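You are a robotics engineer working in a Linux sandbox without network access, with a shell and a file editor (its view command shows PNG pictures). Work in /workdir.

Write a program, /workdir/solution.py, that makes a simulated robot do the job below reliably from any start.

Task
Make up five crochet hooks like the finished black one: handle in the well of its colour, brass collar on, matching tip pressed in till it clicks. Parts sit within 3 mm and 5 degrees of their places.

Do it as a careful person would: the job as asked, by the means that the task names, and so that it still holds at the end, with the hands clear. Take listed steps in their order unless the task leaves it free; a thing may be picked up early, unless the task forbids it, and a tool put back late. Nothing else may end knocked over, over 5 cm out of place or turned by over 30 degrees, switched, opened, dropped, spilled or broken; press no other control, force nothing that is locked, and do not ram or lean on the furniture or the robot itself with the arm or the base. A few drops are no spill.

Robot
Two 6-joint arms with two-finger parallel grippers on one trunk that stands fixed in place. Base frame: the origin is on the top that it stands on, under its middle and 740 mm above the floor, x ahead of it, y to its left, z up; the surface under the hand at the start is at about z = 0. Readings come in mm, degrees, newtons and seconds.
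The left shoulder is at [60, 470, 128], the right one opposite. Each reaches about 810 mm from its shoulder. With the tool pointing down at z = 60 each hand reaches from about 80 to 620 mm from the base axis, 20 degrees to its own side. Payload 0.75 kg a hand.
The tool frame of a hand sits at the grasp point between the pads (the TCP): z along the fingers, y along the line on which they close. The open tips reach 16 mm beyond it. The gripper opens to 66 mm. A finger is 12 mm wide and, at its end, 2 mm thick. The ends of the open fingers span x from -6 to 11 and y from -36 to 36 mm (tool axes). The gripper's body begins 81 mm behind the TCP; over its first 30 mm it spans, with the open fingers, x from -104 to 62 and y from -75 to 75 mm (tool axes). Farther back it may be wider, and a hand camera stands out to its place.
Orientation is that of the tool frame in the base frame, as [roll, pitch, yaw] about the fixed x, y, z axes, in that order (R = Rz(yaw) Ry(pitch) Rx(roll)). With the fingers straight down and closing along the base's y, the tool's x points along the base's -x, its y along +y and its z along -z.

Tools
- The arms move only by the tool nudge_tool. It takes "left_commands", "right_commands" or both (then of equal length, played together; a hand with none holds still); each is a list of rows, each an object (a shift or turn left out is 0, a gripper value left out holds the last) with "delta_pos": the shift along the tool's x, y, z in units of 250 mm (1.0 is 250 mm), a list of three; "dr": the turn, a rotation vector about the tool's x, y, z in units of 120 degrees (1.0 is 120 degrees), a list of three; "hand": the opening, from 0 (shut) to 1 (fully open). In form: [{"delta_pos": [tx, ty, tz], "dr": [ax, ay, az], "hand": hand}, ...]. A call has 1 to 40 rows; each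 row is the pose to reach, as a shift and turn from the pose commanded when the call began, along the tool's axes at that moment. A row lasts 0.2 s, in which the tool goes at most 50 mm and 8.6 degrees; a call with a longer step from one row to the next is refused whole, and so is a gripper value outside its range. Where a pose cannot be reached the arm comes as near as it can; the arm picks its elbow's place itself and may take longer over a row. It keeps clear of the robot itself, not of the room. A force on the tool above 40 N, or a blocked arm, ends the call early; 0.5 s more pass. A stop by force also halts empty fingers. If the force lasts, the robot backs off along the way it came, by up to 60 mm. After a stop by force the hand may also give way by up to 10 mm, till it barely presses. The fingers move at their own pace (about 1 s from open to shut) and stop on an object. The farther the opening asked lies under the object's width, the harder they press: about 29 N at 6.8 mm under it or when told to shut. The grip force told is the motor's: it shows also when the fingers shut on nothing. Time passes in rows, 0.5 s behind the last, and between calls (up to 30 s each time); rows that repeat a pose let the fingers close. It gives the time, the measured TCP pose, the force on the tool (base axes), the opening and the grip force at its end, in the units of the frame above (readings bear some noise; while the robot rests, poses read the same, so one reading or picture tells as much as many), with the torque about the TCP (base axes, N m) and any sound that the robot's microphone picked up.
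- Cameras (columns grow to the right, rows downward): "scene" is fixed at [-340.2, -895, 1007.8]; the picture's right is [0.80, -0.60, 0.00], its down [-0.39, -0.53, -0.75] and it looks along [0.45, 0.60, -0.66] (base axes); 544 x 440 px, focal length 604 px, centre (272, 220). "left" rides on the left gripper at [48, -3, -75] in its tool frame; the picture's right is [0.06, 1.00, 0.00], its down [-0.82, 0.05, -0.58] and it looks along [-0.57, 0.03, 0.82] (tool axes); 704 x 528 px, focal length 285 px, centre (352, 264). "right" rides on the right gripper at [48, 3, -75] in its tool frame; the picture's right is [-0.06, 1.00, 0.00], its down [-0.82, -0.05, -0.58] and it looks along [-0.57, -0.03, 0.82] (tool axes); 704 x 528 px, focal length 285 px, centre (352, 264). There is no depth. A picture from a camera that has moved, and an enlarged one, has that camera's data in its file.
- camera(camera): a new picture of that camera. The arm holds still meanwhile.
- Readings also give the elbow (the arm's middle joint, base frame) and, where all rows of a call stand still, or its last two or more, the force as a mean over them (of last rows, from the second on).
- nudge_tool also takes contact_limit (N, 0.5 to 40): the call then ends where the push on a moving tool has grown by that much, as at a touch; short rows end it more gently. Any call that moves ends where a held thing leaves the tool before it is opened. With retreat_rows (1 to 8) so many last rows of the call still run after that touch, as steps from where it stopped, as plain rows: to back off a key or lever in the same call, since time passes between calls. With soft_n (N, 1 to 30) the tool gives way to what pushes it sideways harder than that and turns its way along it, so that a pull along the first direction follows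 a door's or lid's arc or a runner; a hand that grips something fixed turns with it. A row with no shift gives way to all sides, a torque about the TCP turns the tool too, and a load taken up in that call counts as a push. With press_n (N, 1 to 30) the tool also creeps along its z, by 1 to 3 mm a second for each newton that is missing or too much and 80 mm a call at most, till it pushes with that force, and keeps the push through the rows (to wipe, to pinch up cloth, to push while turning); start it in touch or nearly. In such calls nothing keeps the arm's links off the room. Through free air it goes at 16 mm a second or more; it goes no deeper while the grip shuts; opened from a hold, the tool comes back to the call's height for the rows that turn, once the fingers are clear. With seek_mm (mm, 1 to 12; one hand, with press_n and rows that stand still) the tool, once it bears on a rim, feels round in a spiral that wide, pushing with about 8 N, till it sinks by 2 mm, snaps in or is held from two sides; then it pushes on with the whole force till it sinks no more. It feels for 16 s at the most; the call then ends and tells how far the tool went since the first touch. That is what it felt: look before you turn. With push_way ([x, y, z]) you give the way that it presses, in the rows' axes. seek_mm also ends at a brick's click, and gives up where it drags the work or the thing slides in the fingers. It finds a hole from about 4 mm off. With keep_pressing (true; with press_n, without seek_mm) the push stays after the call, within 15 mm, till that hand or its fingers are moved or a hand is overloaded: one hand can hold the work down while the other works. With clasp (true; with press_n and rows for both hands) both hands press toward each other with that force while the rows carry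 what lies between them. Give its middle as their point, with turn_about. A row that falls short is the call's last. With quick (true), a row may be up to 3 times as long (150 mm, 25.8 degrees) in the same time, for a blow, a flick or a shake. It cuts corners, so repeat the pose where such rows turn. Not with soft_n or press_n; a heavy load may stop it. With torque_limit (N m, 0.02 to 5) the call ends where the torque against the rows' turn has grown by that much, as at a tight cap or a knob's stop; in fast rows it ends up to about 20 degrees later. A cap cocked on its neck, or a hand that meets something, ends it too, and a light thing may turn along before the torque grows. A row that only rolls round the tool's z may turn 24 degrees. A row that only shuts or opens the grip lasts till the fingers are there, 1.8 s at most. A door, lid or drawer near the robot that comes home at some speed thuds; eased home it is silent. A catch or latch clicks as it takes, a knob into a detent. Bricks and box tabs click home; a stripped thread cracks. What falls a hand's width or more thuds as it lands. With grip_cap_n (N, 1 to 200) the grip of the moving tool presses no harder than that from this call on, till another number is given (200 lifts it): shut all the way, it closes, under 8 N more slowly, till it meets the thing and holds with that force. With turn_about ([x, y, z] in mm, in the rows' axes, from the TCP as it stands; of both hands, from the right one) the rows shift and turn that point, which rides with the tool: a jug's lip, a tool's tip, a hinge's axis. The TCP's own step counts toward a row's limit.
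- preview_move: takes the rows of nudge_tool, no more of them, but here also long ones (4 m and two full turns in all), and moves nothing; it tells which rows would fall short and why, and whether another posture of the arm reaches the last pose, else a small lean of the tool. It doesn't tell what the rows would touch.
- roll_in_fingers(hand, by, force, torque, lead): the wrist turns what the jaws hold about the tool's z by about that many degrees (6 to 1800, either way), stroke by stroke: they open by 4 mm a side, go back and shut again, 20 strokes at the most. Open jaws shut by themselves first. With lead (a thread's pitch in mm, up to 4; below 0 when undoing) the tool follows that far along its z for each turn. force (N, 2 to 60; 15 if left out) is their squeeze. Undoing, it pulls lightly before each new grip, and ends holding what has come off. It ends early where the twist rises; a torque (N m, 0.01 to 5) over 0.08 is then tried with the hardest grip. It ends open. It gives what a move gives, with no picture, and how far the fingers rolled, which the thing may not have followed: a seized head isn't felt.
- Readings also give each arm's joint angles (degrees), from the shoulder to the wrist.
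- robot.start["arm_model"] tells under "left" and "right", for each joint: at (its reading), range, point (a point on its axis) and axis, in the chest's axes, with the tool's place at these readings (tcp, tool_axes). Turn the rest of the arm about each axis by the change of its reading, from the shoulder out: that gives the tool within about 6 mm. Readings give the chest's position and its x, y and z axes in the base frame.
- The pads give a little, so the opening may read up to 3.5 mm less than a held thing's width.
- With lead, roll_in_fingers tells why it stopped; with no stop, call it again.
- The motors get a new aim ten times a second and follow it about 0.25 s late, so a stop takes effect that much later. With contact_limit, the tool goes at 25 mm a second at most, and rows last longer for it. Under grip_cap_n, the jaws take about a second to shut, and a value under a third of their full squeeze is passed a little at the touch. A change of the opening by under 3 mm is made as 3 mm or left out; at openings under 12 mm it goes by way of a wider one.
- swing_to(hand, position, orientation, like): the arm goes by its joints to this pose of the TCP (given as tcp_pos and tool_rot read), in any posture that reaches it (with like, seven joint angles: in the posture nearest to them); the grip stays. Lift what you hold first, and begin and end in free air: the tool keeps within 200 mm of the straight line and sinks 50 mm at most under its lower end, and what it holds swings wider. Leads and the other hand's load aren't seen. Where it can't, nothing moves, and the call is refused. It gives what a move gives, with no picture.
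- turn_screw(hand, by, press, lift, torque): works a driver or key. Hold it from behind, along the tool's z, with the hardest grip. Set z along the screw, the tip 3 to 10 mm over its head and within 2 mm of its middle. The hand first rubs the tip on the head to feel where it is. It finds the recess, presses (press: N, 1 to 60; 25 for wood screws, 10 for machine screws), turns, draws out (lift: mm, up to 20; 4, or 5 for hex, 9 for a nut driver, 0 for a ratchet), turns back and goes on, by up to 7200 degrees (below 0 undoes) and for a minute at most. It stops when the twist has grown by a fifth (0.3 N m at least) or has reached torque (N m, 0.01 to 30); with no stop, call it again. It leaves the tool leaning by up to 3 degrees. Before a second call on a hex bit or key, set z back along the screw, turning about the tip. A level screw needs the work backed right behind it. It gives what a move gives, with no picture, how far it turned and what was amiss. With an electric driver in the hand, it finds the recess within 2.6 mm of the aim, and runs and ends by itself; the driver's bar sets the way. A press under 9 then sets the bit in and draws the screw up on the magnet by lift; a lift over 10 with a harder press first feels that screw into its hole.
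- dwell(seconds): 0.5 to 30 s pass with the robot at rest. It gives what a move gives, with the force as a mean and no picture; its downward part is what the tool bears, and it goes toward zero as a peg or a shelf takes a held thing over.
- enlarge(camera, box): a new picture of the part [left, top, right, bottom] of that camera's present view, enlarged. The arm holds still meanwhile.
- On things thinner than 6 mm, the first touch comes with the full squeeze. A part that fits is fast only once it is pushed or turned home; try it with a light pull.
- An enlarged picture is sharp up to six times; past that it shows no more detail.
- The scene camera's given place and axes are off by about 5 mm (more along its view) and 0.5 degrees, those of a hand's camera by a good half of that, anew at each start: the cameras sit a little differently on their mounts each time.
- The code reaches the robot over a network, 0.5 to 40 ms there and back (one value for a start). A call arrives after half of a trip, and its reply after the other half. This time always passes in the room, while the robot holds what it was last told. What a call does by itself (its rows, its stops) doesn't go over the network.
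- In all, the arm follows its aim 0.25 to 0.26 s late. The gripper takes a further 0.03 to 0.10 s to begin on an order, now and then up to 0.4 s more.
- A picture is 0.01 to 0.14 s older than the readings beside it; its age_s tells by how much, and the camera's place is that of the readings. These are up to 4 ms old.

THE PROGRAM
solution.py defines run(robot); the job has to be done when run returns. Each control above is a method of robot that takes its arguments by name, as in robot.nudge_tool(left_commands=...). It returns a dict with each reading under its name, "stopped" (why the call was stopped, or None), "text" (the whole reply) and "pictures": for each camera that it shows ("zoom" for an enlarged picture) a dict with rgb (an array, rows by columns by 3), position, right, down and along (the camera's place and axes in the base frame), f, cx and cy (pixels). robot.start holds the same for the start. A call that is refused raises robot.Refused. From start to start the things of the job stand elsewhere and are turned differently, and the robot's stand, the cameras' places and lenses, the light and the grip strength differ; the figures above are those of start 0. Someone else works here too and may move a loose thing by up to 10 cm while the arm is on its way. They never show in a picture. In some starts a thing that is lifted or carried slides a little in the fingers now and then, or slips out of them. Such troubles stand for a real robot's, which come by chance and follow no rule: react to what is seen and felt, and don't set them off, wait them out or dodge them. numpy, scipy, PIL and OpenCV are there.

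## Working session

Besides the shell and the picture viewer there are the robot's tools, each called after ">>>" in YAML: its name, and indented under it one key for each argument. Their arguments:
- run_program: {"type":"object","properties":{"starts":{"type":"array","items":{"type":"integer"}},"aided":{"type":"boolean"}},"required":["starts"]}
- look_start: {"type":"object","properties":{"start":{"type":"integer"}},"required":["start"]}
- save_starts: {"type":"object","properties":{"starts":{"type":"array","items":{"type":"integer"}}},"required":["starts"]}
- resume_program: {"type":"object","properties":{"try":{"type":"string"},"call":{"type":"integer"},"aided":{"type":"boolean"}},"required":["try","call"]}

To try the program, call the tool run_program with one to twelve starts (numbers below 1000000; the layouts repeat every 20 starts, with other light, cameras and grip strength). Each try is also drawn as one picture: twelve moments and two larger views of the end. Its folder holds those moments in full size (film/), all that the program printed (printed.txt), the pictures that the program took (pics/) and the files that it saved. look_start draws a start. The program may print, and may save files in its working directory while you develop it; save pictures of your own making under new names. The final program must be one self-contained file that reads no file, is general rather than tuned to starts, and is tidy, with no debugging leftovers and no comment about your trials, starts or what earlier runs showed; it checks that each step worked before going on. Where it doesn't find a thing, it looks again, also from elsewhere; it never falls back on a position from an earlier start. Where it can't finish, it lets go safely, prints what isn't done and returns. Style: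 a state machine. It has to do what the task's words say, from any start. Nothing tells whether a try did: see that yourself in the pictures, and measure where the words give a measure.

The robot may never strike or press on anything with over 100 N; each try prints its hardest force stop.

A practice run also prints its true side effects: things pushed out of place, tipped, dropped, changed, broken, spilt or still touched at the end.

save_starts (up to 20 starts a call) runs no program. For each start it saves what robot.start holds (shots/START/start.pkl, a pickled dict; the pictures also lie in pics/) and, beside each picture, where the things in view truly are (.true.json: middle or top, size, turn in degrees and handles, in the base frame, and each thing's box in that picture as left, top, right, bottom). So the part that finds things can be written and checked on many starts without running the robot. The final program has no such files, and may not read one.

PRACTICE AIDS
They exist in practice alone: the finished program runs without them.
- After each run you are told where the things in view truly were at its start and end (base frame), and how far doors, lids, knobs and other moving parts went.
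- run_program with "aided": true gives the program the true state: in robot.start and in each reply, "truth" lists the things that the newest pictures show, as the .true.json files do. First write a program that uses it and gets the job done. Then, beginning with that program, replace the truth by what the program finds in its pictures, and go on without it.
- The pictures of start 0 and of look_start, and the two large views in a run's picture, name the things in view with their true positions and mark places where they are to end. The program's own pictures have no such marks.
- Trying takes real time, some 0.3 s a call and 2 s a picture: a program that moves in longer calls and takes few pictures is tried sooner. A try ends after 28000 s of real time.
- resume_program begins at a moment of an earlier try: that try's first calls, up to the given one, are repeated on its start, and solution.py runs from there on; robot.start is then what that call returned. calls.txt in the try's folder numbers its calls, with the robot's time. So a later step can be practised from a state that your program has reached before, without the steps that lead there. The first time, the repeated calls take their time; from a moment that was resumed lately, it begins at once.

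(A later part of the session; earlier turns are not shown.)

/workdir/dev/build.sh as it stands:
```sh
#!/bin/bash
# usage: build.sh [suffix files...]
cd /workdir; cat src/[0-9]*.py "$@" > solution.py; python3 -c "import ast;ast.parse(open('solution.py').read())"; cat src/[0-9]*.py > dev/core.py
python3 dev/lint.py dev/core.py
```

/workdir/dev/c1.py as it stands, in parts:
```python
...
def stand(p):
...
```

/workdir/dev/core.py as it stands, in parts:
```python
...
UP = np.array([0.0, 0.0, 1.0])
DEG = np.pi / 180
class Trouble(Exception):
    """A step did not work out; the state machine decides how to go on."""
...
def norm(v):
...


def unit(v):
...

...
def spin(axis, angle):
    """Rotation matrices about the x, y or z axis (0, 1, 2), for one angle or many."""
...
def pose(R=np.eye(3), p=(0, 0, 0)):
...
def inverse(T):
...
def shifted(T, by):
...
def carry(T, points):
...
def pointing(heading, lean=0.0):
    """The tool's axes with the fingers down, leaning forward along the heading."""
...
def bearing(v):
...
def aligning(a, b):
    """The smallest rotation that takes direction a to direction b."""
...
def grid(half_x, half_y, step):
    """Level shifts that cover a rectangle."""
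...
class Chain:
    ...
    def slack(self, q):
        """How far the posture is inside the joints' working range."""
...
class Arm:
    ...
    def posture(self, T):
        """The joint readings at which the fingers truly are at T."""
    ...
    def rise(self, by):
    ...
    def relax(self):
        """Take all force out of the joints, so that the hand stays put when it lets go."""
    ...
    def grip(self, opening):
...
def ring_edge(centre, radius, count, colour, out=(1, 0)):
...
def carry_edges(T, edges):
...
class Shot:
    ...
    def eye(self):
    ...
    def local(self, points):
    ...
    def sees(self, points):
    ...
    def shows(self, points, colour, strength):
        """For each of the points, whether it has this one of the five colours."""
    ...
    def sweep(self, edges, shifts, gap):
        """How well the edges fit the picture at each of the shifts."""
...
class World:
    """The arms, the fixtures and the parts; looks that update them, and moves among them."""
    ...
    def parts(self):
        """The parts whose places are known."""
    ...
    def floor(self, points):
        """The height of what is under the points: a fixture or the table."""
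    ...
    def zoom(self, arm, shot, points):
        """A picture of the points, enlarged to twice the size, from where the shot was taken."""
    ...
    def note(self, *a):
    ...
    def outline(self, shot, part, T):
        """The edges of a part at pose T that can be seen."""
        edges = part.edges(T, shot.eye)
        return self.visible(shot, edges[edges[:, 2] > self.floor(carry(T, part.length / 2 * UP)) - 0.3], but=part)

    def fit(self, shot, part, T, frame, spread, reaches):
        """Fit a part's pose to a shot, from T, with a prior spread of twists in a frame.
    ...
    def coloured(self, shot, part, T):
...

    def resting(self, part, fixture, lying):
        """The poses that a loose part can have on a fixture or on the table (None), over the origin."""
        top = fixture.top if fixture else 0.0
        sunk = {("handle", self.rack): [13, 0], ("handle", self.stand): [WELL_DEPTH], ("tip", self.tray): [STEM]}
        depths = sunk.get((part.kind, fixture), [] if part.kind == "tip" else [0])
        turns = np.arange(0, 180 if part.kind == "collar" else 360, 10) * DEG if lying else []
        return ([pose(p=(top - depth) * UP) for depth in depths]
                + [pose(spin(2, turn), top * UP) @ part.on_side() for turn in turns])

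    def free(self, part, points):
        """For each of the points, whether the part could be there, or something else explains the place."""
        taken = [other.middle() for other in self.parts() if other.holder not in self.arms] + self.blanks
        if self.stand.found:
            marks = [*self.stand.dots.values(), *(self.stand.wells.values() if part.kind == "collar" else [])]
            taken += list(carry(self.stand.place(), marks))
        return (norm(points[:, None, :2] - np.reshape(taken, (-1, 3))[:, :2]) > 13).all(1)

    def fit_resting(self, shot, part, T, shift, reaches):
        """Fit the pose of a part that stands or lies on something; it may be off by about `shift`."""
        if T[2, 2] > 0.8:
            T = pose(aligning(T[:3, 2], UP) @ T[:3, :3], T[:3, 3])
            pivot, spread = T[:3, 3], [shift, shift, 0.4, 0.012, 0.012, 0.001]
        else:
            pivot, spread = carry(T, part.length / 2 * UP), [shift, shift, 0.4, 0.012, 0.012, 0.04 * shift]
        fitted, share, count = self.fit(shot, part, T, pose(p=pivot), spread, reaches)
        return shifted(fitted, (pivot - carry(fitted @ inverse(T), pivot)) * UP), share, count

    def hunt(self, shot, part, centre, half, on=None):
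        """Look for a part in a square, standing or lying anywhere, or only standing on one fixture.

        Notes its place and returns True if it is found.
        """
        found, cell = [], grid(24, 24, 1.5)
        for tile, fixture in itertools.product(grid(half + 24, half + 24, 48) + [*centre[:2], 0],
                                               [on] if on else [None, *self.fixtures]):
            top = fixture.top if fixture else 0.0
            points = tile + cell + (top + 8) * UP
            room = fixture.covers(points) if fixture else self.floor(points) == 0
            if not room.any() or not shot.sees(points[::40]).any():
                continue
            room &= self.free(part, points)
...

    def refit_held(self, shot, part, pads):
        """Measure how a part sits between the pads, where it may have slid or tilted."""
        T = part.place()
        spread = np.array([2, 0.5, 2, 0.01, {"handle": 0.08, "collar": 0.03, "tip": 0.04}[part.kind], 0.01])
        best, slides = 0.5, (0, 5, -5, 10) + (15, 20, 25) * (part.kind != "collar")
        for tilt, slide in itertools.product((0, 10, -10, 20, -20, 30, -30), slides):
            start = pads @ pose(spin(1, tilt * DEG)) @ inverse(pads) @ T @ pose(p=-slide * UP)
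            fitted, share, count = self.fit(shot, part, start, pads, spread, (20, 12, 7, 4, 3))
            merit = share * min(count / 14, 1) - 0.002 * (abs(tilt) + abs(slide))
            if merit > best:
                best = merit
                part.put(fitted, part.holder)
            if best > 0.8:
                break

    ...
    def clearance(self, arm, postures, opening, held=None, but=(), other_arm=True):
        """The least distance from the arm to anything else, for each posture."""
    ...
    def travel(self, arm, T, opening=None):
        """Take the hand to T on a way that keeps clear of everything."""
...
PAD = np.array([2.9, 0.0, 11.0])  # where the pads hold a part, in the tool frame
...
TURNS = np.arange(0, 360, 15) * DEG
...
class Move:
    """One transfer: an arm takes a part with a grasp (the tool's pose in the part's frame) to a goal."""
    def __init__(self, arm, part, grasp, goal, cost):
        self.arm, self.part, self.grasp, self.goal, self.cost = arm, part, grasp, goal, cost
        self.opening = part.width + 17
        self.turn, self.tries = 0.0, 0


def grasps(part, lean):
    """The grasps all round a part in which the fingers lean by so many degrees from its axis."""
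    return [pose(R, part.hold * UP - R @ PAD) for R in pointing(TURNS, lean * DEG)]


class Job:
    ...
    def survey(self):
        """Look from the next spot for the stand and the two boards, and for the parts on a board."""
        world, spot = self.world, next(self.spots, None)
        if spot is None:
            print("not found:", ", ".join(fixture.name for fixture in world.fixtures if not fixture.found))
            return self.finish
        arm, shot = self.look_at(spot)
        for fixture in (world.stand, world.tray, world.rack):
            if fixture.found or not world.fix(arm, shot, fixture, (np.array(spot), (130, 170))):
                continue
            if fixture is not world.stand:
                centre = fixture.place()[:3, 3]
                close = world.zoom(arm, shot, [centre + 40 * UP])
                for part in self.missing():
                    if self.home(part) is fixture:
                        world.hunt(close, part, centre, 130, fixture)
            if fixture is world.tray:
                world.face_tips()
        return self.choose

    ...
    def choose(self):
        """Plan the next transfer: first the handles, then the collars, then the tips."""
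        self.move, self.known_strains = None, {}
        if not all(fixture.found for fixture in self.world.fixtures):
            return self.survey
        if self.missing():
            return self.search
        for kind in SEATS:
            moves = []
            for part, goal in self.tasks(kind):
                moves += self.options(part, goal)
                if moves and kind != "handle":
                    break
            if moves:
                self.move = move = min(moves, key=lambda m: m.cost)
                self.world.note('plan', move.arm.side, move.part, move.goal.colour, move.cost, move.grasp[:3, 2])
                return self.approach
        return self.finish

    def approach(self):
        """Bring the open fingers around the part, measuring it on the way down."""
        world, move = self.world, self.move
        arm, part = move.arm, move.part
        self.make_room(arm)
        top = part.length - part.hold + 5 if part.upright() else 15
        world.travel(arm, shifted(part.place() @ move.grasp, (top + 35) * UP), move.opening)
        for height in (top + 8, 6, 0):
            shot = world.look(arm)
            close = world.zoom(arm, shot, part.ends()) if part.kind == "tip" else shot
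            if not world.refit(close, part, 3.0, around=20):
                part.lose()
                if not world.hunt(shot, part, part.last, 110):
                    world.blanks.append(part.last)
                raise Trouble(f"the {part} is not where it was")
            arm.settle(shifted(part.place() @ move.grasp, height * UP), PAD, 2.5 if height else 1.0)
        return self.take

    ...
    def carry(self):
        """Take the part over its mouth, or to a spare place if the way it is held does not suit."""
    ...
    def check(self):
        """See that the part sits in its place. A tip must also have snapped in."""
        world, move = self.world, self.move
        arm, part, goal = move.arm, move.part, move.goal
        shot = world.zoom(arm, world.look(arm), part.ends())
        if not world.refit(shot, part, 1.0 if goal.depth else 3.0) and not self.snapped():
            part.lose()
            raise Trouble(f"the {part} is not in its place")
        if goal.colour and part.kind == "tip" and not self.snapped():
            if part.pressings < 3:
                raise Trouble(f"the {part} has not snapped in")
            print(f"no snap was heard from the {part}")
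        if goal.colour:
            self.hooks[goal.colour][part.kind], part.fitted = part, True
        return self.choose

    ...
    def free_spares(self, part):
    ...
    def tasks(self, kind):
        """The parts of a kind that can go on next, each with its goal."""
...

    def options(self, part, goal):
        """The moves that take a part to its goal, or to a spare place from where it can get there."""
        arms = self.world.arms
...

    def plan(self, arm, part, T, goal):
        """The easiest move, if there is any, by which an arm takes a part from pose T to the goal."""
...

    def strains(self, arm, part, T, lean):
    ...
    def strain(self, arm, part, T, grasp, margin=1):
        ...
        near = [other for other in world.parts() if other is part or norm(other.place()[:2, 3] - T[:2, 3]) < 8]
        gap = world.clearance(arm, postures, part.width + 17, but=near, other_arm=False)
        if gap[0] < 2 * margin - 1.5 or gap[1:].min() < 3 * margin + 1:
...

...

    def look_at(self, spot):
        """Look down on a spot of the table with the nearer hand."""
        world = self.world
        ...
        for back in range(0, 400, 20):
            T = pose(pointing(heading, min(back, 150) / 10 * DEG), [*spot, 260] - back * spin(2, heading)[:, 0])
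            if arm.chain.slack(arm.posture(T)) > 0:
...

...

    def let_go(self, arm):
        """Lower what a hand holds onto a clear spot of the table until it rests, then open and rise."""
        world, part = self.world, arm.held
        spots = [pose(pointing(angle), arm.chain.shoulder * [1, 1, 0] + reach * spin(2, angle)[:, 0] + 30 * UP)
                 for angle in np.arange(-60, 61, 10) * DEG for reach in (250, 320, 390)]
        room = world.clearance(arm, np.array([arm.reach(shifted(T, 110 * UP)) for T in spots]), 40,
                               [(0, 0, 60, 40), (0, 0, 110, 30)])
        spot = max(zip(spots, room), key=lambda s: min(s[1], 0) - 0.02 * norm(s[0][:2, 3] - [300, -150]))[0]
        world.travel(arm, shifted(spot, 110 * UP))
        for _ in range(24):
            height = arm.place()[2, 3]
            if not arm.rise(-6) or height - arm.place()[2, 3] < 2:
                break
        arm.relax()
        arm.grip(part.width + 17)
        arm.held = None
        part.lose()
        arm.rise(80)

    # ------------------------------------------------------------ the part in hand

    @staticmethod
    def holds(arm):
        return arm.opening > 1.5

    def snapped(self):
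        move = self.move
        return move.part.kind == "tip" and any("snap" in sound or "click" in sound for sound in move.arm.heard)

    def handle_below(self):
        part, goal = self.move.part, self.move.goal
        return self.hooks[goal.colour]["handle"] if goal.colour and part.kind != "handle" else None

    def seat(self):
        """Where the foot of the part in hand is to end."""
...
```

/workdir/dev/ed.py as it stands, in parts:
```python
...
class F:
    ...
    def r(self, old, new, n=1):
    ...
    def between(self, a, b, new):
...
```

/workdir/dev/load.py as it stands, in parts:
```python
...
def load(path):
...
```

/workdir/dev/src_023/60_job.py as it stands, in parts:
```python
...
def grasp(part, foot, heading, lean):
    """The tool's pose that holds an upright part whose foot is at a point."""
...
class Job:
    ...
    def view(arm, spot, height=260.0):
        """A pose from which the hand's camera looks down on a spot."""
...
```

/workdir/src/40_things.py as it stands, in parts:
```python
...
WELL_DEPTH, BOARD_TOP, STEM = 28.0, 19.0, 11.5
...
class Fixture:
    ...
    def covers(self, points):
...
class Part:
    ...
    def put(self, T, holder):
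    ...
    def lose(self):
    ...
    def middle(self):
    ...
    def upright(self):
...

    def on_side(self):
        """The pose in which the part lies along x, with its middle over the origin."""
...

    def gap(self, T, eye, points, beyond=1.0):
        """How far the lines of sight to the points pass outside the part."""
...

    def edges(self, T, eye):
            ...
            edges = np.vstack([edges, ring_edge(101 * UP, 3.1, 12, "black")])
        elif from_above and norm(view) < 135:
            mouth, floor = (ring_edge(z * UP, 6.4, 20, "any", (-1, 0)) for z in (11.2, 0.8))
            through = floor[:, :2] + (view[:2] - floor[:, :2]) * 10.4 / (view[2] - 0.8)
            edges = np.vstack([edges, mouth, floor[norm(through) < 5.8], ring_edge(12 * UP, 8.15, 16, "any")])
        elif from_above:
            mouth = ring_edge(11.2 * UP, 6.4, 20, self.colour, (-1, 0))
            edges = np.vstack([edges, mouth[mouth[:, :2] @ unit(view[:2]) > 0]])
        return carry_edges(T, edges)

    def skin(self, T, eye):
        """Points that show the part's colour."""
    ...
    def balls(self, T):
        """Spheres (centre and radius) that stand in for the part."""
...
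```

View /tmp/a.png

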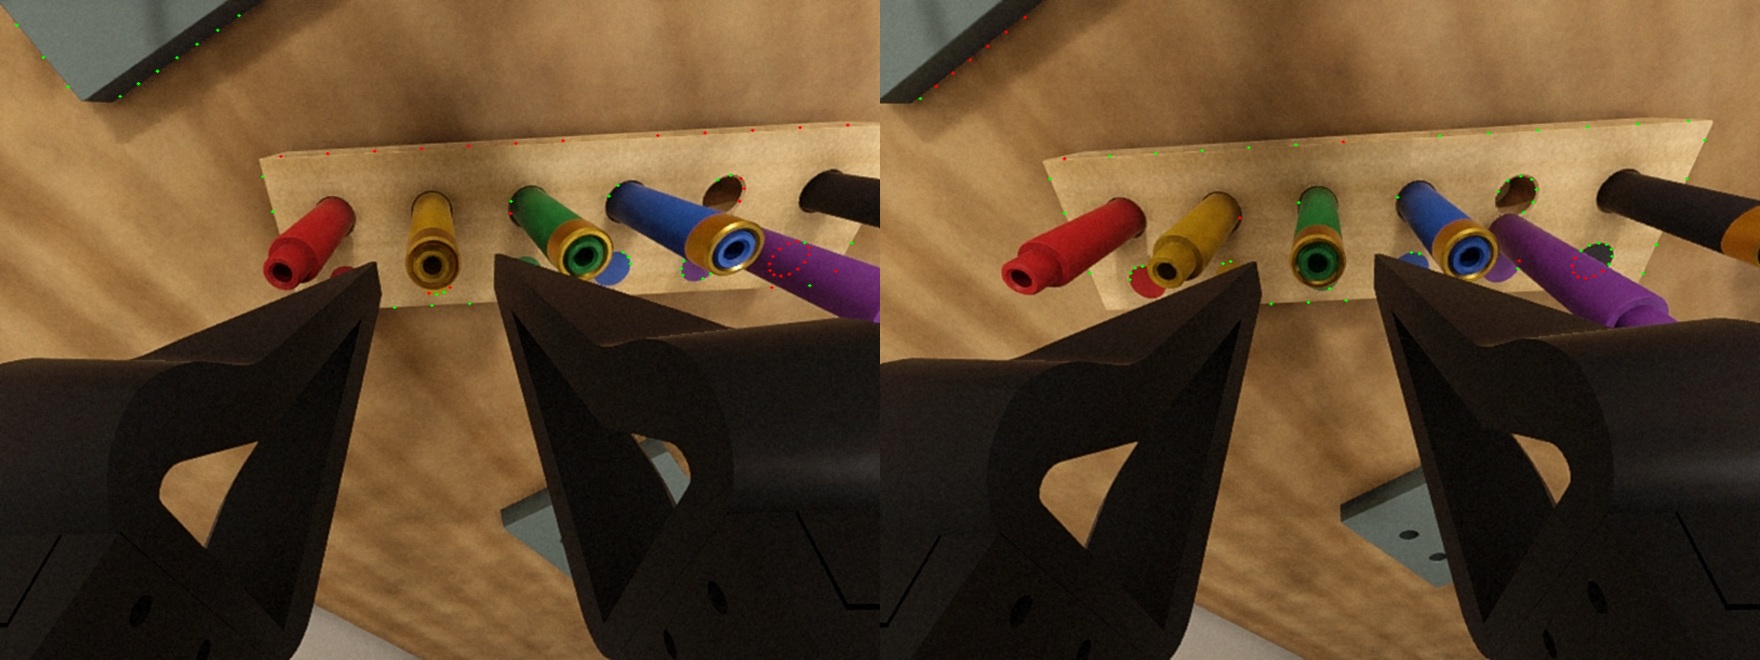

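```bash
cd /workdir/dev; python3 - <<'E'
from ed import *
with F('40') as f:
    f.between('        elif from_above and norm(view) < 135:','        return carry_edges(T, edges)\n\n    def skin','''        elif from_above and norm(view) < 135:
            rim, mouth, bottom = (ring_edge(z * UP, r, 18, "any") for z, r in ((12, 8.15), (11.2, 6.4), (0.8, 6.4)))
            through = bottom[:, :2] + (view[:2] - bottom[:, :2]) * 10.4 / (view[2] - 0.8)
            edges = np.vstack([edges, rim, mouth, bottom[norm(through) < 5.8]])
        elif from_above:
            mouth = ring_edge(11.2 * UP, 6.4, 20, self.colour, (-1, 0))
            edges = np.vstack([edges, mouth[mouth[:, :2] @ unit(view[:2]) > 0]])
''')
    f.between('    def on_side(self):','    def gap(self','''    def on_side(self, slope=0.0):
        """The pose in which the part lies along x with its middle over the origin, or leans on its end there."""
        droop = (7.5 - self.width / 2) / 53.5 if self.kind == "tip" else 0.0
        R = spin(1, np.pi / 2 + droop - slope)
        lowest = (self.profile @ [R[2, 2], -R[0, 2]]).min()
        return pose(R, [-R[0, 2] * self.length * (1 - np.sign(slope)) / 2, 0, -lowest])

''')
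with F('50') as f:
    f.r('''edges[edges[:, 2] > self.floor(carry(T, part.length / 2 * UP)) - 0.3]''','''edges[edges[:, 2] > self.floor(edges[:, :3]) - 0.3]''')
    f.between('    def resting(self','    def refit_held(self','''    def resting(self, part, fixture, lying):
        """The poses that a loose part can have on a fixture or on the table (None), over the origin."""
        top = fixture.top if fixture else 0.0
        sunk = {("handle", self.rack): [13], ("handle", self.stand): [WELL_DEPTH], ("tip", self.tray): [STEM]}
        depths = sunk.get((part.kind, fixture), []) + [0] * (lying or part.kind == "collar")
        slopes, turns = ((0,), 180) if part.kind == "collar" else ((0, 10, -10, 21, -21, 33, -33, 47), 360)
        return ([pose(p=(top - depth) * UP) for depth in depths]
                + [pose(spin(2, turn * DEG), top * UP) @ part.on_side(slope * DEG)
                   for turn in range(0, turns * lying, 10) for slope in slopes])

    def free(self, part, points):
        """For each of the points, whether the part could be there, or something else explains the place."""
        taken = [other.middle() for other in self.parts() if other.holder not in self.arms and other.upright()]
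        if self.stand.found and part.kind == "collar":
            taken += list(carry(self.stand.place(), [*self.stand.dots.values(), *self.stand.wells.values()]))
        near = [norm(points[:, None, :2] - np.reshape(places, (-1, 3))[:, :2]) < 13 for places in (taken, self.blanks)]
        return ~near[0].any(1) & (near[1].sum(1) < 2)

    def fit_resting(self, shot, part, T, shift, reaches):
        """Fit the pose of a part that stands, lies or leans on something; it may be off by about `shift`."""
        pivot = carry(T, part.length / 2 * UP)
        if 0.13 < abs(T[2, 2]) < 0.8:
            return self.fit(shot, part, T, pose(p=pivot), [shift] * 3 + [0.03 * shift] * 3, reaches)
        if T[2, 2] > 0.8:
            T = pose(aligning(T[:3, 2], UP) @ T[:3, :3], T[:3, 3])
            pivot, spread = T[:3, 3], [shift, shift, 0.4, 0.012, 0.012, 0.001]
        else:
            spread = [shift, shift, 0.4, 0.012, 0.012, 0.04 * shift]
        fitted, share, count = self.fit(shot, part, T, pose(p=pivot), spread, reaches)
        return shifted(fitted, (pivot - carry(fitted @ inverse(T), pivot)) * UP), share, count

    def candidates(self, shot, part, centre, half, on):
        """Poses in a square in which a part might be: score, pose and the fixture that it is on."""
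        cell = grid(24, 24, 1.5)
        for tile, fixture in itertools.product(grid(half + 24, half + 24, 48) + [*centre[:2], 0],
                                               [on] if on else [None, *self.fixtures]):
            top = fixture.top if fixture else 0.0
            points = tile + cell + (top + 8) * UP
            room = fixture.covers(points) if fixture else self.floor(points) == 0
            if not room.any() or not shot.sees(points[::40]).any():
                continue
            room &= self.free(part, points)
            tinted = shot.shows(points, part.colour, 0.12 if part.kind == "collar" else 0.22) & room
            for there in self.resting(part, fixture, bool(not on and tinted.any())):
                edges = part.edges(shifted(there, tile), shot.eye)
                edges = edges[edges[:, 2] > top - 0.3]
                shifts = cell[room if there[2, 2] > 0.8 else tinted]
                score = shot.sweep(edges, shifts, 1.5) / len(edges) if len(shifts) else np.zeros(1)
                if score.max() > 0.08 and self.coloured(shot, part, shifted(there, tile + shifts[score.argmax()])):
                    yield score.max(), shifted(there, tile + shifts[score.argmax()]), fixture

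    def hunt(self, shots, part, centre, half, on=None):
        """Look for a part in a square, in any pose or only standing on one fixture.

        What the first shot suggests must fit in all of them. Notes the place and returns True if it is found.
        """
        results = []
        for score, T, fixture in sorted(self.candidates(shots[0], part, centre, half, on), key=lambda c: -c[0])[:30]:
            merit, places = score + 0.25 * (T[2, 3] < self.floor(T[:3, 3]) - 5), []
            for shot in shots:
                T, share, count = self.fit_resting(shot, part, T, 3.0, (8, 5, 3, 3))
                merit += share if share > 0.6 and count >= 12 else -np.inf
                places.append(carry(T, part.length / 2 * UP))
            if merit > 0 and self.free(part, places[-1][None])[0]:
                results.append((merit - 0.02 * norm(places[-1] - places[0]), T, fixture))
        if results:
            part.put(*max(results, key=lambda r: r[0])[1:])
            self.note('found', part, part.middle(), part.place()[:3, 2], [round(float(r[0]), 2) for r in results])
        return bool(results)

    def refit(self, shot, part, shift, around=0, least=0.48):
        """Measure a resting part anew, if need be `around` its place. False if it is seen not to be there."""
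        reaches, there = (16, 10, 6, 4, 3) if shot.focal > 400 else (8, 5, 3, 2, 2), part.place()
        T, share, count = self.fit_resting(shot, part, there, shift, reaches)
        if share < 0.7 and count >= 0 and around:
            shifts = grid(around, around, 1.5)
            there = shifted(there, shifts[shot.sweep(self.outline(shot, part, there), shifts, 1.5).argmax()])
            second = self.fit_resting(shot, part, there, shift, reaches)
            if second[1] > max(share, 0.62):
                T, share, count = second
        if share > least:
            part.put(T, part.holder)
        return share > least or count < 0

''')
with F('60') as f:
    f.r('world.hunt(close, part, centre, 130, fixture)','world.hunt([close], part, centre, 130, fixture)')
    f.r('''            arm, shot = self.look_at(spot)
            world.hunt(world.zoom(arm, shot, [[*spot, 0]]), part, spot, 130)
''','''            shots = [world.zoom(*self.look_at(spot, aside), [[*spot, 0]]) for aside in (-50, 50)]
            world.hunt(shots, part, spot, 130) or world.hunt(shots[::-1], part, spot, 130)
''')
    f.r('''                if not world.hunt(shot, part, part.last, 110):
                    world.blanks.append(part.last)
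''','''                world.blanks.append(part.last)
''')
    f.r('''        if not world.refit(shot, part, 1.0 if goal.depth else 3.0) and not self.snapped():
''','''        least = 0.36 if part.kind == "collar" else 0.48
        if not world.refit(shot, part, 1.0 if goal.depth else 3.0, least=least) and not self.snapped():
''')
    f.r('''    def look_at(self, spot):
        """Look down on a spot of the table with the nearer hand."""''','''    def look_at(self, spot, aside=0.0):
        """Look down on a spot of the table with the nearer hand, from so many mm to the left of it."""''')
    f.r('''[*spot, 260] - back * spin(2, heading)[:, 0])''','''[*spot, 260] + spin(2, heading) @ [-back, aside, 0])''')
    f.r('self.opening = part.width + 17\n','self.opening = part.width + (17 if part.upright() else 11)\n')
    f.r('''gap = world.clearance(arm, postures, part.width + 17, but=near''','''gap = world.clearance(arm, postures, part.width + (17 if T[2, 2] > 0.8 else 11), but=near''')
    f.r('''    return [pose(R, part.hold * UP - R @ PAD) for R in pointing(TURNS, lean * DEG)]''',
        '''    pad = PAD + 1.5 * UP * (abs(lean) > 40)  # keeps the fingertips off what a part lies on
    return [pose(R, part.hold * UP - R @ pad) for R in pointing(TURNS, lean * DEG)]''')
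    f.between('    def options(self','    def plan(self','''    def options(self, part, T, goal):
        """The moves that take a part from pose T to its goal, or to a spare place from where it can get there."""
        arms = self.world.arms
        moves = [move for arm in arms for move in self.plan(arm, part, T, goal)]
        for spare in self.free_spares(part) if min([m.cost for m in moves] + [np.inf]) > 7 else []:
            onward = [move.cost for arm in arms for move in self.plan(arm, part, spare.place(), goal)]
            for arm in arms if onward else []:
                for move in self.plan(arm, part, T, spare):
                    move.cost += 6 + min(onward)
                    moves.append(move)
        return moves

    def pickups(self, part, goal):
        """The moves that only pick up a part that lies badly, to lay it down better."""
        places = {"handle": (-25, 0, -50, -70), "collar": (-2,), "tip": (0, 15, 32)}[part.kind]
        for arm, lean, (rank, place) in itertools.product(self.world.arms, (90, -90), enumerate(places)):
            costs = self.strains(arm, part, part.place() @ pose(p=place * UP), lean)
            if costs.min() < np.inf:
                yield Move(arm, part, pose(p=place * UP) @ grasps(part, lean)[costs.argmin()], goal, costs.min() + rank)

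''')
    f.r('moves += self.options(part, goal)','moves += self.options(part, part.place(), goal) or self.pickups(part, goal)')
    f.r('''        self.turn, self.tries = 0.0, 0
''','''        self.hook, self.turn, self.tries = None, 0.0, 0
''')
    f.r('''        self.hook, self.turn, self.tries = None, 0.0, 0
''','''        self.turn, self.tries = 0.0, 0
''')
    f.between('    def let_go(self','    # ------------------------------------------------------------ the part in hand','''    def let_go(self, arm):
        """Set what a hand holds on a clear spot of the table, from where it can be taken again, and rise."""
        world, part = self.world, arm.held
        goal = next((goal for other, goal in self.tasks(part.kind) if other is part), None)
        axis = part.local[:3, 2]
        across = abs(axis[2]) < 0.5
        rest = part.on_side() if across else np.eye(4)
        best = np.inf, None
        for reach, angle, turn in itertools.product((260, 330, 400), range(-60, 61, 15), range(0, 360, 90)):
            spot = arm.chain.shoulder * [1, 1, 0] + reach * spin(2, angle * DEG)[:, 0]
            R = pointing((angle + turn) * DEG)
            there = pose(spin(2, bearing(R @ axis)), spot) @ rest
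            R = aligning(R @ axis, there[:3, 2]) @ R
            T = pose(R, there[:3, 3] - R @ part.local[:3, 3] + 20 * UP)
            q = arm.posture(T)
            room = world.clearance(arm, q[None], 40, part.balls(part.local))[0]
            if arm.chain.slack(q) > 0 and world.floor(there[:3, 3]) == 0:
                onward = [move.cost for move in self.options(part, there, goal)] if goal and room > 8 else []
                cost = min(onward + [60]) + 5 * max(16 - room, 0) + 0.02 * norm(spot[:2] - [300, -150])
                best = min(best, (cost, T), key=lambda b: b[0])
        if best[1] is None:
            raise Trouble(f"no place for the {part}")
        world.travel(arm, best[1])
        for _ in range(10):
            height = arm.place()[2, 3]
            if not arm.rise(-4) or height - arm.place()[2, 3] < 1.3:
                break
        arm.relax()
        arm.grip(part.width + 11)
        arm.held = None
        part.lose()
        arm.rise(80)

''')
E
./build.sh dev/dbg.py dev/drop.py
cat > h11.py <<'E'
from load import *
import sys,time
# single-view hunts on the dumped search shots
for spec in sys.argv[1:]:
    run,n=spec.split(':'); d='/workdir/runs/'+run
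    job,shot,part,st=load(d+'/s%04d.pkl'%int(n)); w=job.world
    World.note=lambda self,k,*a: print(k,*a) if k=='found' else None
    t=time.time(); w.hunt([shot],part,part.last,130); print(spec,part,time.time()-t)
E
grep -B1 "found" ../runs/028_start2001/log.txt | grep -A1 "fit" | tail -12 | cut -c1-100;  grep -B1 "found" ../runs/028_start2002/log.txt | tail -12 | cut -c1-100
```

```text
   found brass collar [ 225.55 -417.23   25.  ] [ 0.01 -0.02  1.  ] [1.02, 1.03]
   fit v0010.jpg brass collar share 0.78 46 bias -0.42 [-0.26  0.92 -0.12] [ 0.96  0.32 -0.  ]
   found brass collar [ 224.41 -368.87   25.  ] [ 0.01 -0.02  1.  ] [1.02]
--
   fit v0017.jpg yellow handle share 0.57 30 bias 0.15 [-2.45  0.09  0.  ] [-0.35 -0.15  4.33]
   found yellow handle [245.44 238.54  57.  ] [-0.  0.  1.] [1.13, 1.4, 1.02, 0.82, 0.75, 1.33, 0.74
--
   fit v0042.jpg green handle share 0.35 69 bias -0.33 [-5.7  -0.2  -0.12] [ 0.    0.   -4.93]
   found green handle [378.79  41.26   9.  ] [ 0.91 -0.42 -0.  ] [1.2, 0.89, 1.2, 0.89, 0.74]
--
   fit v0266.jpg brass collar share 0.45 40 bias -0.01 [-1.27 -1.14  0.  ] [0.08 0.08 5.93]
   found brass collar [ 235.28 -504.31   25.  ] [-0. -0.  1.] [1.28, 0.89]
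--
   fit v0126.jpg purple handle share 0.96 23 bias -0.03 [ 7.45  2.61 -0.02] [ 0.04  0.01 10.54]
   found purple handle [ 221.52 -144.57   48.  ] [ 0.4  -0.92 -0.  ] [0.74, 0.77, 0.73, 1.1, 1.04]
--
   fit v0309.jpg brass collar share 0.29 24 bias -0.03 [-0.35 -4.2   0.02] [ 0.   -0.05 -7.72]
   found brass collar [ 254.43 -417.82   25.  ] [-0. -0.  1.] [1.3]
--
   fit v0391.jpg brass collar share 0.6 48 bias 0.0 [ 2.53 -1.7  -0.  ] [-0.07  0.08  1.95]
   found brass collar [203.38 -74.94  47.93] [ 0.85  0.53 -0.  ] [0.81, 0.81]
--
   fit v1560.jpg blue tip share 0.3 63 bias -0.33 [-3.05 -0.49  0.01] [-0.02 -0.17  5.03]
   found blue tip [ 357.38 -282.58    6.15] [ 1.   -0.02 -0.07] [1.27, 1.11]
```

```bash
cd /workdir/dev; python3 - <<'E'
from ed import *
with F('50') as f:
    f.r('''        taken = [other.middle() for other in self.parts() if other.holder not in self.arms and other.upright()]
''','''        taken = [other.middle() for other in self.parts()
                 if other.holder not in self.arms and part.colour in (other.colour, "brass")]
''')
E
./build.sh dev/dbg.py dev/drop.py; python3 h11.py 028_start2001:42 028_start2002:126 028_start2002:1560 028_start2002:391 028_start2002:309
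cat > p3.py <<'E'
from load import *
import sys,time
job,_=load(sys.argv[1]); w=job.world; kind,col=sys.argv[2:4]
p={'handle':w.handles,'tip':w.tips}[kind][col]
job.known_strains={}
goal=[g for q,g in job.tasks(kind) if q is p][0]
print([(m.arm.side,m.cost,m.grasp[:3,2]) for m in job.options(p,p.place(),goal)])
ms=list(job.pickups(p,goal))
for m in ms: print(m.arm.side,round(m.cost,1),m.grasp[:3,3],m.grasp[:3,2])
m=min(ms,key=lambda m:m.cost); arm=m.arm; arm.held=p; p.holder=arm; p.local=inverse(m.grasp)
def tr(arm,T,o=None): print('lay at',T[:3,3],(T@p.local)[:3,2],time.time()-t); print([(m.arm.side,m.cost,m.goal.colour) for m in job.options(p,shifted(T@p.local,-20*UP),goal)]); sys.exit()
w.travel=tr; t=time.time(); job.let_go(arm)
E
python3 p3.py ../runs/028_start2001/j0210.pkl handle green; python3 p3.py ../runs/028_start2002/j1598.pkl tip blue
```

```text
found green handle [378.41  39.71  11.88] [ 0.92 -0.37 -0.09] [1.3, 1.08, 0.95, 1.23, 1.2, 1.2, 1.2, 1.01, 0.89, 1.2, 0.89, 0.93, 0.94, 0.82, 0.87, 0.93, 0.89, 0.87, 0.82, 0.88]
028_start2001:42 green handle 10.481434345245361
found purple handle [ 204.6  -105.73   90.  ] [-0. -0.  1.] [0.71, 0.83, 1.1, 0.81, 0.79, 0.7, 0.73, 0.72, 0.86]
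028_start2002:126 purple handle 2.6053307056427
found blue tip [ 357.38 -282.58    6.15] [ 1.   -0.02 -0.07] [1.27, 1.19, 1.21, 1.11, 1.04, 1.17, 0.88, 1.19, 0.81, 1.02, 1.11]
028_start2002:1560 blue tip 4.327089548110962
found brass collar [203.36 -74.92  47.93] [ 0.85  0.53 -0.  ] [0.82, 0.8, 0.76, 0.79, 0.76]
028_start2002:391 brass collar 7.792674541473389
found brass collar [ 254.43 -417.82   25.  ] [-0. -0.  1.] [1.3]
028_start2002:309 brass collar 3.416382312774658
[]
left 18.1 [-12.5   0.   55.9] [1. 0. 0.]
left 21.9 [-12.5   0.   80.9] [1. 0. 0.]
left 21.0 [-12.5   0.   30.9] [1. 0. 0.]
left 20.0 [-12.5   0.   50.1] [ 1. -0. -0.]
left 23.6 [-12.5   0.   75.1] [ 1. -0. -0.]
left 22.9 [-12.5   0.   25.1] [ 1. -0. -0.]
lay at [289.51 337.35  41.5 ] [ 0.87 -0.5   0.  ] 4.603869199752808
[('left', np.float64(9.914529897699634), 'green'), ('left', np.float64(22.69046585588002), None), ('left', np.float64(24.142973374217434), None), ('left', np.float64(24.284842593513243), None), ('left', np.float64(24.202055610438393), None), ('left', np.float64(24.230131731824372), None)]
[]
right 22.9 [-12.5   0.   63.9] [1. 0. 0.]
right 26.4 [-12.5   0.   58.1] [ 1. -0. -0.]
lay at [ 212.67 -257.76   37.2 ] [ 0.86 -0.5  -0.06] 1.9740362167358398
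[('right', np.float64(17.874563381540753), None), ('right', np.float64(17.718613828614743), None)]
```

```bash
cd /workdir/dev; python3 - <<'E'
from ed import *
with F('50') as f:
    f.between('''        pivot = carry(T, part.length / 2 * UP)
        if 0.13''','''        fitted, share, count = self.fit(shot, part, T, pose(p=pivot), spread, reaches)
        return shifted''','''        pivot, flat = carry(T, part.length / 2 * UP), part.on_side()
        if T[2, 2] > 0.8:
            T = pose(aligning(T[:3, 2], UP) @ T[:3, :3], T[:3, 3])
            pivot, spread = T[:3, 3], [shift, shift, 0.4, 0.012, 0.012, 0.001]
        elif abs(T[2, 2] - flat[2, 2]) < 0.11:
            T = pose(spin(2, bearing(T[:3, 2])), [*pivot[:2], self.floor(pivot)]) @ flat
            pivot, spread = carry(T, part.length / 2 * UP), [shift, shift, 0.4, 0.012, 0.012, 0.04 * shift]
        else:
            return self.fit(shot, part, T, pose(p=pivot), [shift] * 3 + [0.03 * shift] * 3, reaches)
''')
E
./build.sh dev/dbg.py dev/drop.py; python3 h11.py 028_start2001:42
```

```text
found green handle [378.41  39.71  11.88] [ 0.92 -0.37 -0.09] [1.3, 1.08, 0.95, 1.23, 1.2, 1.2, 1.2, 1.01, 0.89, 1.2, 0.89, 0.93, 0.94, 0.82, 0.87, 0.93, 0.89, 0.87, 0.82, 0.88]
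028_start2001:42 green handle 6.039865016937256
```

>>> run_program:
  starts: [2001,2002,2003]
  aided: true

```text
start 2001: the program ran to its end; ended at 1081 s after 704 calls; force stops 0; side effects: none; picture: runs/029_start2001/film.png
truly, at the start (base frame, mm): hook stand middle [309.0, -131.0, 20.0], turned 23.0 degrees; hook handle middle [329.0, 197.0, 57.0], turned -98.0 degrees; brass collar middle [213.0, -324.0, 25.0], turned -85.0 degrees; hook handle middle [244.0, 239.0, 57.0], turned -98.0 degrees; brass collar middle [217.0, -371.0, 25.0], turned -85.0 degrees; hook handle middle [228.0, 120.0, 57.0], turned -98.0 degrees; brass collar middle [221.0, -419.0, 25.0], turned -85.0 degrees; hook handle middle [321.0, 137.0, 57.0], turned -98.0 degrees; brass collar middle [225.0, -467.0, 25.0], turned -85.0 degrees; hook handle middle [236.0, 179.0, 57.0], turned -98.0 degrees; brass collar middle [228.0, -515.0, 25.0], turned -85.0 degrees; hook tip middle [285.0, -414.0, 46.0], turned -85.0 degrees; hook tip middle [343.0, -445.0, 46.0], turned -85.0 degrees; hook tip middle [291.0, -484.0, 46.0], turned -85.0 degrees; hook tip middle [280.0, -344.0, 46.0], turned -85.0 degrees; hook tip middle [337.0, -375.0, 46.0], turned -85.0 degrees
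truly, at the end (base frame, mm): hook stand middle [309.0, -132.0, 20.0], turned 23.0 degrees; hook handle middle [194.0, -168.0, 62.0], turned -148.0 degrees; brass collar middle [327.0, -112.0, 107.0], turned -29.0 degrees; hook handle middle [238.0, -150.0, 62.0], turned -89.0 degrees; brass collar middle [194.0, -168.0, 107.0], turned -13.0 degrees; hook handle middle [662.0, 255.0, 9.0], turned -140.0 degrees; brass collar middle [219.0, -421.0, 25.0], turned -85.0 degrees; hook handle middle [326.0, -112.0, 62.0], turned -92.0 degrees; brass collar middle [370.0, -93.0, 107.0], turned -33.0 degrees; hook handle middle [370.0, -93.0, 62.0], turned -62.0 degrees; brass collar middle [238.0, -150.0, 107.0], turned 32.0 degrees; hook tip middle [193.0, -168.0, 140.0], turned 23.0 degrees; hook tip middle [238.0, -149.0, 140.0], turned 23.0 degrees; hook tip middle [289.0, -485.0, 46.0], turned -85.0 degrees; hook tip middle [326.0, -111.0, 140.0], turned 23.0 degrees; hook tip middle [370.0, -92.0, 140.0], turned 25.0 degrees
DROPPED green handle carry [293. -54. 127.]
carry: the arm was stopped on its way
approach: the green handle is not where it was
DROPPED brass collar take [ 224. -315.   61.]
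take: could not lift the brass collar
DROPPED blue tip take [ 285. -342.   76.]
take: could not lift the blue tip
not done: the handle of the green hook
not done: the collar of the green hook
not done: the tip of the green hook

start 2002: the program ran to its end; ended at 1051 s after 728 calls; force stops 0; side effects: none; picture: runs/029_start2002/film.png
truly, at the start (base frame, mm): hook stand middle [254.0, -142.0, 20.0], turned 149.0 degrees; hook handle middle [375.0, 227.0, 57.0], turned -84.0 degrees; brass collar middle [268.0, -318.0, 25.0], turned -99.0 degrees; hook handle middle [282.0, 247.0, 57.0], turned -84.0 degrees; brass collar middle [261.0, -366.0, 25.0], turned -99.0 degrees; hook handle middle [295.0, 128.0, 57.0], turned -84.0 degrees; brass collar middle [253.0, -413.0, 25.0], turned -99.0 degrees; hook handle middle [381.0, 167.0, 57.0], turned -84.0 degrees; brass collar middle [245.0, -460.0, 25.0], turned -99.0 degrees; hook handle middle [289.0, 188.0, 57.0], turned -84.0 degrees; brass collar middle [238.0, -508.0, 25.0], turned -99.0 degrees; hook tip middle [317.0, -424.0, 46.0], turned -99.0 degrees; hook tip middle [366.0, -467.0, 46.0], turned -99.0 degrees; hook tip middle [306.0, -493.0, 46.0], turned -99.0 degrees; hook tip middle [328.0, -354.0, 46.0], turned -99.0 degrees; hook tip middle [377.0, -398.0, 46.0], turned -99.0 degrees
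truly, at the end (base frame, mm): hook stand middle [255.0, -142.0, 20.0], turned 149.0 degrees; hook handle middle [351.0, -215.0, 62.0], turned -110.0 degrees; brass collar middle [310.0, -190.0, 107.0], turned -71.0 degrees; hook handle middle [310.0, -190.0, 62.0], turned -100.0 degrees; brass collar middle [269.0, -165.0, 107.0], turned -158.0 degrees; hook handle middle [269.0, -165.0, 62.0], turned -63.0 degrees; brass collar middle [227.0, -140.0, 107.0], turned -55.0 degrees; hook handle middle [228.0, -140.0, 62.0], turned -111.0 degrees; brass collar middle [187.0, -115.0, 107.0], turned -98.0 degrees; hook handle middle [187.0, -115.0, 62.0], turned -134.0 degrees; brass collar middle [350.0, -215.0, 107.0], turned -42.0 degrees; hook tip middle [351.0, -215.0, 140.0], turned 151.0 degrees; hook tip middle [310.0, -189.0, 140.0], turned 149.0 degrees; hook tip middle [269.0, -165.0, 140.0], turned 150.0 degrees; hook tip middle [228.0, -140.0, 140.0], turned 148.0 degrees; hook tip middle [187.0, -115.0, 140.0], turned 148.0 degrees
DROPPED purple handle take [300. 186.  89.]
take: could not lift the purple handle
DROPPED brass collar carry [ 274. -169.  158.]
carry: the arm was stopped on its way
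DROPPED green tip take [ 305. -497.   80.]
take: could not lift the green tip

start 2003: the program ran to its end; ended at 1533 s after 1008 calls; force stops 0; side effects: hook tip green is still touched; picture: runs/029_start2003/film.png
truly, at the start (base frame, mm): hook stand middle [245.0, -170.0, 20.0], turned -161.0 degrees; hook handle middle [384.0, 216.0, 57.0], turned -84.0 degrees; brass collar middle [263.0, -335.0, 25.0], turned -92.0 degrees; hook handle middle [291.0, 235.0, 57.0], turned -84.0 degrees; brass collar middle [261.0, -383.0, 25.0], turned -92.0 degrees; hook handle middle [304.0, 116.0, 57.0], turned -84.0 degrees; brass collar middle [260.0, -431.0, 25.0], turned -92.0 degrees; hook handle middle [390.0, 156.0, 57.0], turned -84.0 degrees; brass collar middle [258.0, -479.0, 25.0], turned -92.0 degrees; hook handle middle [297.0, 176.0, 57.0], turned -84.0 degrees; brass collar middle [256.0, -527.0, 25.0], turned -92.0 degrees; hook tip middle [325.0, -433.0, 46.0], turned -92.0 degrees; hook tip middle [378.0, -470.0, 46.0], turned -92.0 degrees; hook tip middle [322.0, -503.0, 46.0], turned -92.0 degrees; hook tip middle [327.0, -363.0, 46.0], turned -92.0 degrees; hook tip middle [381.0, -400.0, 46.0], turned -92.0 degrees
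truly, at the end (base frame, mm): hook stand middle [245.0, -170.0, 20.0], turned -161.0 degrees; hook handle middle [363.0, -142.0, 62.0], turned -76.0 degrees; brass collar middle [272.0, -174.0, 107.0], turned -20.0 degrees; hook handle middle [43.0, 38.0, 9.0], turned 24.0 degrees; brass collar middle [362.0, -142.0, 107.0], turned -18.0 degrees; hook handle middle [272.0, -173.0, 62.0], turned -123.0 degrees; brass collar middle [226.0, -189.0, 107.0], turned -21.0 degrees; hook handle middle [227.0, -189.0, 62.0], turned -53.0 degrees; brass collar middle [181.0, -205.0, 107.0], turned -42.0 degrees; hook handle middle [181.0, -205.0, 62.0], turned 30.0 degrees; brass collar middle [256.0, -527.0, 25.0], turned -92.0 degrees; hook tip middle [324.0, -433.0, 46.0], turned -92.0 degrees; hook tip middle [378.0, -470.0, 46.0], turned -92.0 degrees; hook tip middle [275.0, -278.0, 193.0], turned 130.0 degrees; hook tip middle [227.0, -188.0, 140.0], turned -162.0 degrees; hook tip middle [181.0, -204.0, 140.0], turned -162.0 degrees
 in the fingers
line_up: the yellow handle has moved in the fingers
check: the yellow handle is not in its place
approach: the green handle is not where it was
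lay_down: had to lay the green handle down
DROPPED brass collar take [ 251. -421.   56.]
take: could not lift the brass collar
DROPPED green tip carry [ 311. -243.  184.]
carry: the arm was stopped on its way
lay_down: no place for the green tip
lay_down: no place for the green tip
lay_down: no place for the green tip
lay_down: no place for the green tip
lay_down: no place for the green tip
lay_down: no place for the green tip
lay_down: no place for the green tip
lay_down: no place for the green tip
lay_down: no place for the green tip
lay_down: no place for the green tip
lay_down: no place for the green tip
lay_down: no place for the green tip
lay_down: no place for the green tip
lay_down: no place for the green tip
lay_down: no place for the green tip
lay_down: no place for the green tip
lay_down: no place for the green tip
lay_down: no place for the green tip
lay_down: no place for the green tip
lay_down: no place for the green tip
lay_down: no place for the green tip
lay_down: no place for the green tip
lay_down: no place for the green tip
lay_down: no place for the green tip
lay_down: no place for the green tip
lay_down: no place for the green tip
lay_down: no place for the green tip
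lay_down: no place for the green tip
lay_down: no place for the green tip
lay_down: no place for the green tip
lay_down: no place for the green tip
lay_down: no place for the green tip
lay_down: no place for the green tip
lay_down: no place for the green tip
lay_down: no place for the green tip
lay_down: no place for the green tip
lay_down: no place for the green tip
lay_down: no place for the green tip
lay_down: no place for the green tip
lay_down: no place for the green tip
lay_down: no place for the green tip
lay_down: no place for the green tip
lay_down: no place for the green tip
lay_down: no place for the green tip
lay_down: no place for the green tip
lay_down: no place for the green tip
lay_down: no place for the green tip
lay_down: no place for the green tip
lay_down: no place for the green tip
lay_down: no place for the green tip
lay_down: no place for the green tip
the right hand is not parked: no place for the green tip
not done: the tip of the red hook
not done: the handle of the yellow hook
not done: the collar of the yellow hook
not done: the tip of the yellow hook
not done: the tip of the green hook
```

```bash
cd /workdir/dev; python3 sum.py 029 | cut -c1-1100; head -12 ../runs/029_start2003/printed.txt; for s in 2001 2003; do echo == $s; grep -n "DROPPED\|found\|TROUBLE\|plan \|thud" ../runs/029_start$s/log.txt | cut -c1-130 | tail -n +15 | head -$((s==2001?9:40)); done
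```

```text
start2001 ? r:gHx0 <the arm was stopped on its way> ? ? ? ? ? ? ? ? ? ? ? l:bH l:yH l:rHx2 l:pH l:gHx0 <the green handle is not where it was> ? r:bC r:bCx0 <could not lift the brass collar> ? r:bCx3 r:bC r:bC r:pTs r:bTx5{1,40}s <could not lift the blue tip> r:yTx2s r:rTs
start2002 ? r:gH l:bHx2 l:pHx0 <could not lift the purple handle> ? l:pH l:rH r:rH l:yH r:yH r:bC r:bCx2 r:bCx0! <the arm was stopped on its way> ? r:bCx0 r:bC r:bC r:bC r:pTs r:bTs r:gT{6deg}{2,32}s <could not lift the green tip> r:yTs r:rTs
start2003 r:gHx0 <could not lift the green handle> <lost the green handle> ? l:yHx5 <the yellow handle has moved in the fingers> <the yellow handle has moved in the fingers> <the yellow handle is not in its place> ? ? ? ? l:rH r:rH l:bH r:bH l:pH r:pH l:gHx0 <the green handle is not where it was> ? ? ? r:gHx0 <had to lay the green handle down> ? r:gH r:bC r:bCx0 <could not lift the brass collar> ? r:bCx2 r:bC r:bCx5 r:pTs r:bTs r:gTx0! <the arm was stopped on its way> ? r:gTx0~{-18,25}~~~~{-23,26}~{-20,22}~~{-19,18}~{-17,15}~~{-20,18}~~~{-21,22}~{-18,18}~{-22,21}~{-18,17}~~~~{-15,14}~~{-19,18}~~~~~~~{-16,15}~~{-20,19}~~~~{-17,16}~~~~~{-16,15}~~~~~~~~~~ <no place for the green tip> <no place for the green tip> <no place for the green tip> <no place for the green tip> <no place for the green tip> <no place for the green tip> <no place for the green tip> <no place for the green tip> <no place for the green tip> <no place for the green tip> <no place for the green tip> <no place for the green tip> <no place for the green tip> <no place for the green tip> <no place for the green tip> <no 
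DROPPED green handle take [284. 121.  91.]
take: could not lift the green handle
recover: lost the green handle
line_up: the yellow handle has moved in the fingers
line_up: the yellow handle has moved in the fingers
check: the yellow handle is not in its place
approach: the green handle is not where it was
lay_down: had to lay the green handle down
DROPPED brass collar take [ 251. -421.   56.]
take: could not lift the brass collar
DROPPED green tip carry [ 311. -243.  184.]
carry: the arm was stopped on its way
== 2001
139:   found yellow handle [246.4  239.21  57.  ] [-0.01  0.    1.  ] [2.51, 2.02]
141:   plan right green handle green 5.1 [ 0.13  0.48 -0.87]
171:   DROPPED green handle carry [293.38 -54.45 126.87] 0.0
172:   TROUBLE the arm was stopped on its way
296:   found green handle [666.78 312.32  34.9 ] [-0.72 -0.43 -0.55] [1.24]
298:   plan left blue handle blue 7.38 [ 0.13 -0.48 -0.87]
362:   plan left yellow handle yellow 7.71 [ 0.13 -0.48 -0.87]
426:   plan left red handle red 8.76 [ 0.57 -0.15 -0.81]
505:   plan left purple handle purple 10.73 [-0.   -0.5  -0.87]
== 2003
69:   found brass collar [ 258.29 -530.28   25.  ] [-0.  0.  1.] [1.23]
76:   plan right green handle green 7.28 [ 0.25  0.43 -0.87]
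96:   DROPPED green handle take [283.59 120.82  90.52] 16.4
97:   TROUBLE could not lift the green handle
102:   TROUBLE lost the green handle
178:   found green handle [341.77 117.83  28.  ] [1.   0.05 0.01] [1.91, 2.17, 2.12, 2.08]
180:   plan left yellow handle None 12.81 [ 0. -0. -1.]
243:   TROUBLE the yellow handle has moved in the fingers
294:   TROUBLE the yellow handle has moved in the fingers
339:   TROUBLE the yellow handle is not in its place
747:   found yellow handle [38.16 39.27 12.94] [-0.44  0.89 -0.1 ] [1.84, 1.88, 1.81, 1.65]
749:   plan left red handle None 12.84 [ 0. -0. -1.]
809:   plan right red handle red 6.71 [ 0.13  0.48 -0.87]
873:   plan left blue handle None 12.92 [ 0. -0. -1.]
930:   plan right blue handle blue 6.83 [ 0.13  0.48 -0.87]
999:   plan left purple handle None 14.76 [ 0. -0. -1.]
1050:   plan right purple handle purple 8.71 [ 0.13  0.48 -0.87]
1118:   plan left green handle green 15.56 [ 0.71  0.   -0.71]
1127:   TROUBLE the green handle is not where it was
1217:   found green handle [365.64 -69.11   9.  ] [0.99 0.17 0.  ] [2.3, 2.03, 1.67, 1.53, 1.53, 2.11, 1.46, 1.47, 1.56, 2.12, 2.1
1219:   plan right green handle green 18.41 [1. 0. 0.]
1252:   TROUBLE had to lay the green handle down
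1324:   found green handle [ 447.57 -367.01    9.  ] [ 0.25 -0.97  0.  ] [2.04, 2.16, 1.61, 1.53, 1.2, 1.55, 2.16, 2.12, 2.14, 1.5
1326:   plan right green handle green 11.08 [ 0.71 -0.   -0.71]
1384:   plan right brass collar purple 1.15 [ 0.  0. -1.]
1441:   plan right brass collar blue 0.12 [ 0.  0. -1.]
1460:   DROPPED brass collar take [ 251.15 -420.85   56.43] 0.0
1461:   TROUBLE could not lift the brass collar
1525:   found brass collar [ 250.66 -420.46   25.  ] [-0.01  0.01  1.  ] [2.21]
1527:   plan right brass collar blue 0.14 [ 0.  0. -1.]
1601:   plan right brass collar green 0.15 [ 0.  0. -1.]
1651:   plan right brass collar red 0.2 [ 0.  0. -1.]
1768:   plan right purple tip purple 0.75 [-0.  0. -1.]
1842:   plan right blue tip blue 0.58 [-0.  0. -1.]
1909:   plan right green tip green 0.61 [-0.  0. -1.]
1930:    mv r t 1297.0 n 4 at [ 313.46 -244.12  183.83] lag [-0.15  0.02  0.69  0.14 -0.07 -0.47] F [ 0.1 -0.6 -0.2] w 14.8 0.0   
1932:   DROPPED green tip carry [ 310.64 -243.38  184.27] 0.0
1933:   TROUBLE the arm was stopped on its way
2007:   found green tip [ 275.05 -276.94    5.92] [-0.73 -0.68 -0.07] [1.84, 2.05, 1.96, 1.54, 1.91, 1.7, 1.6, 1.91]
2009:   plan right green tip green 16.74 [ 1. -0. -0.]
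```

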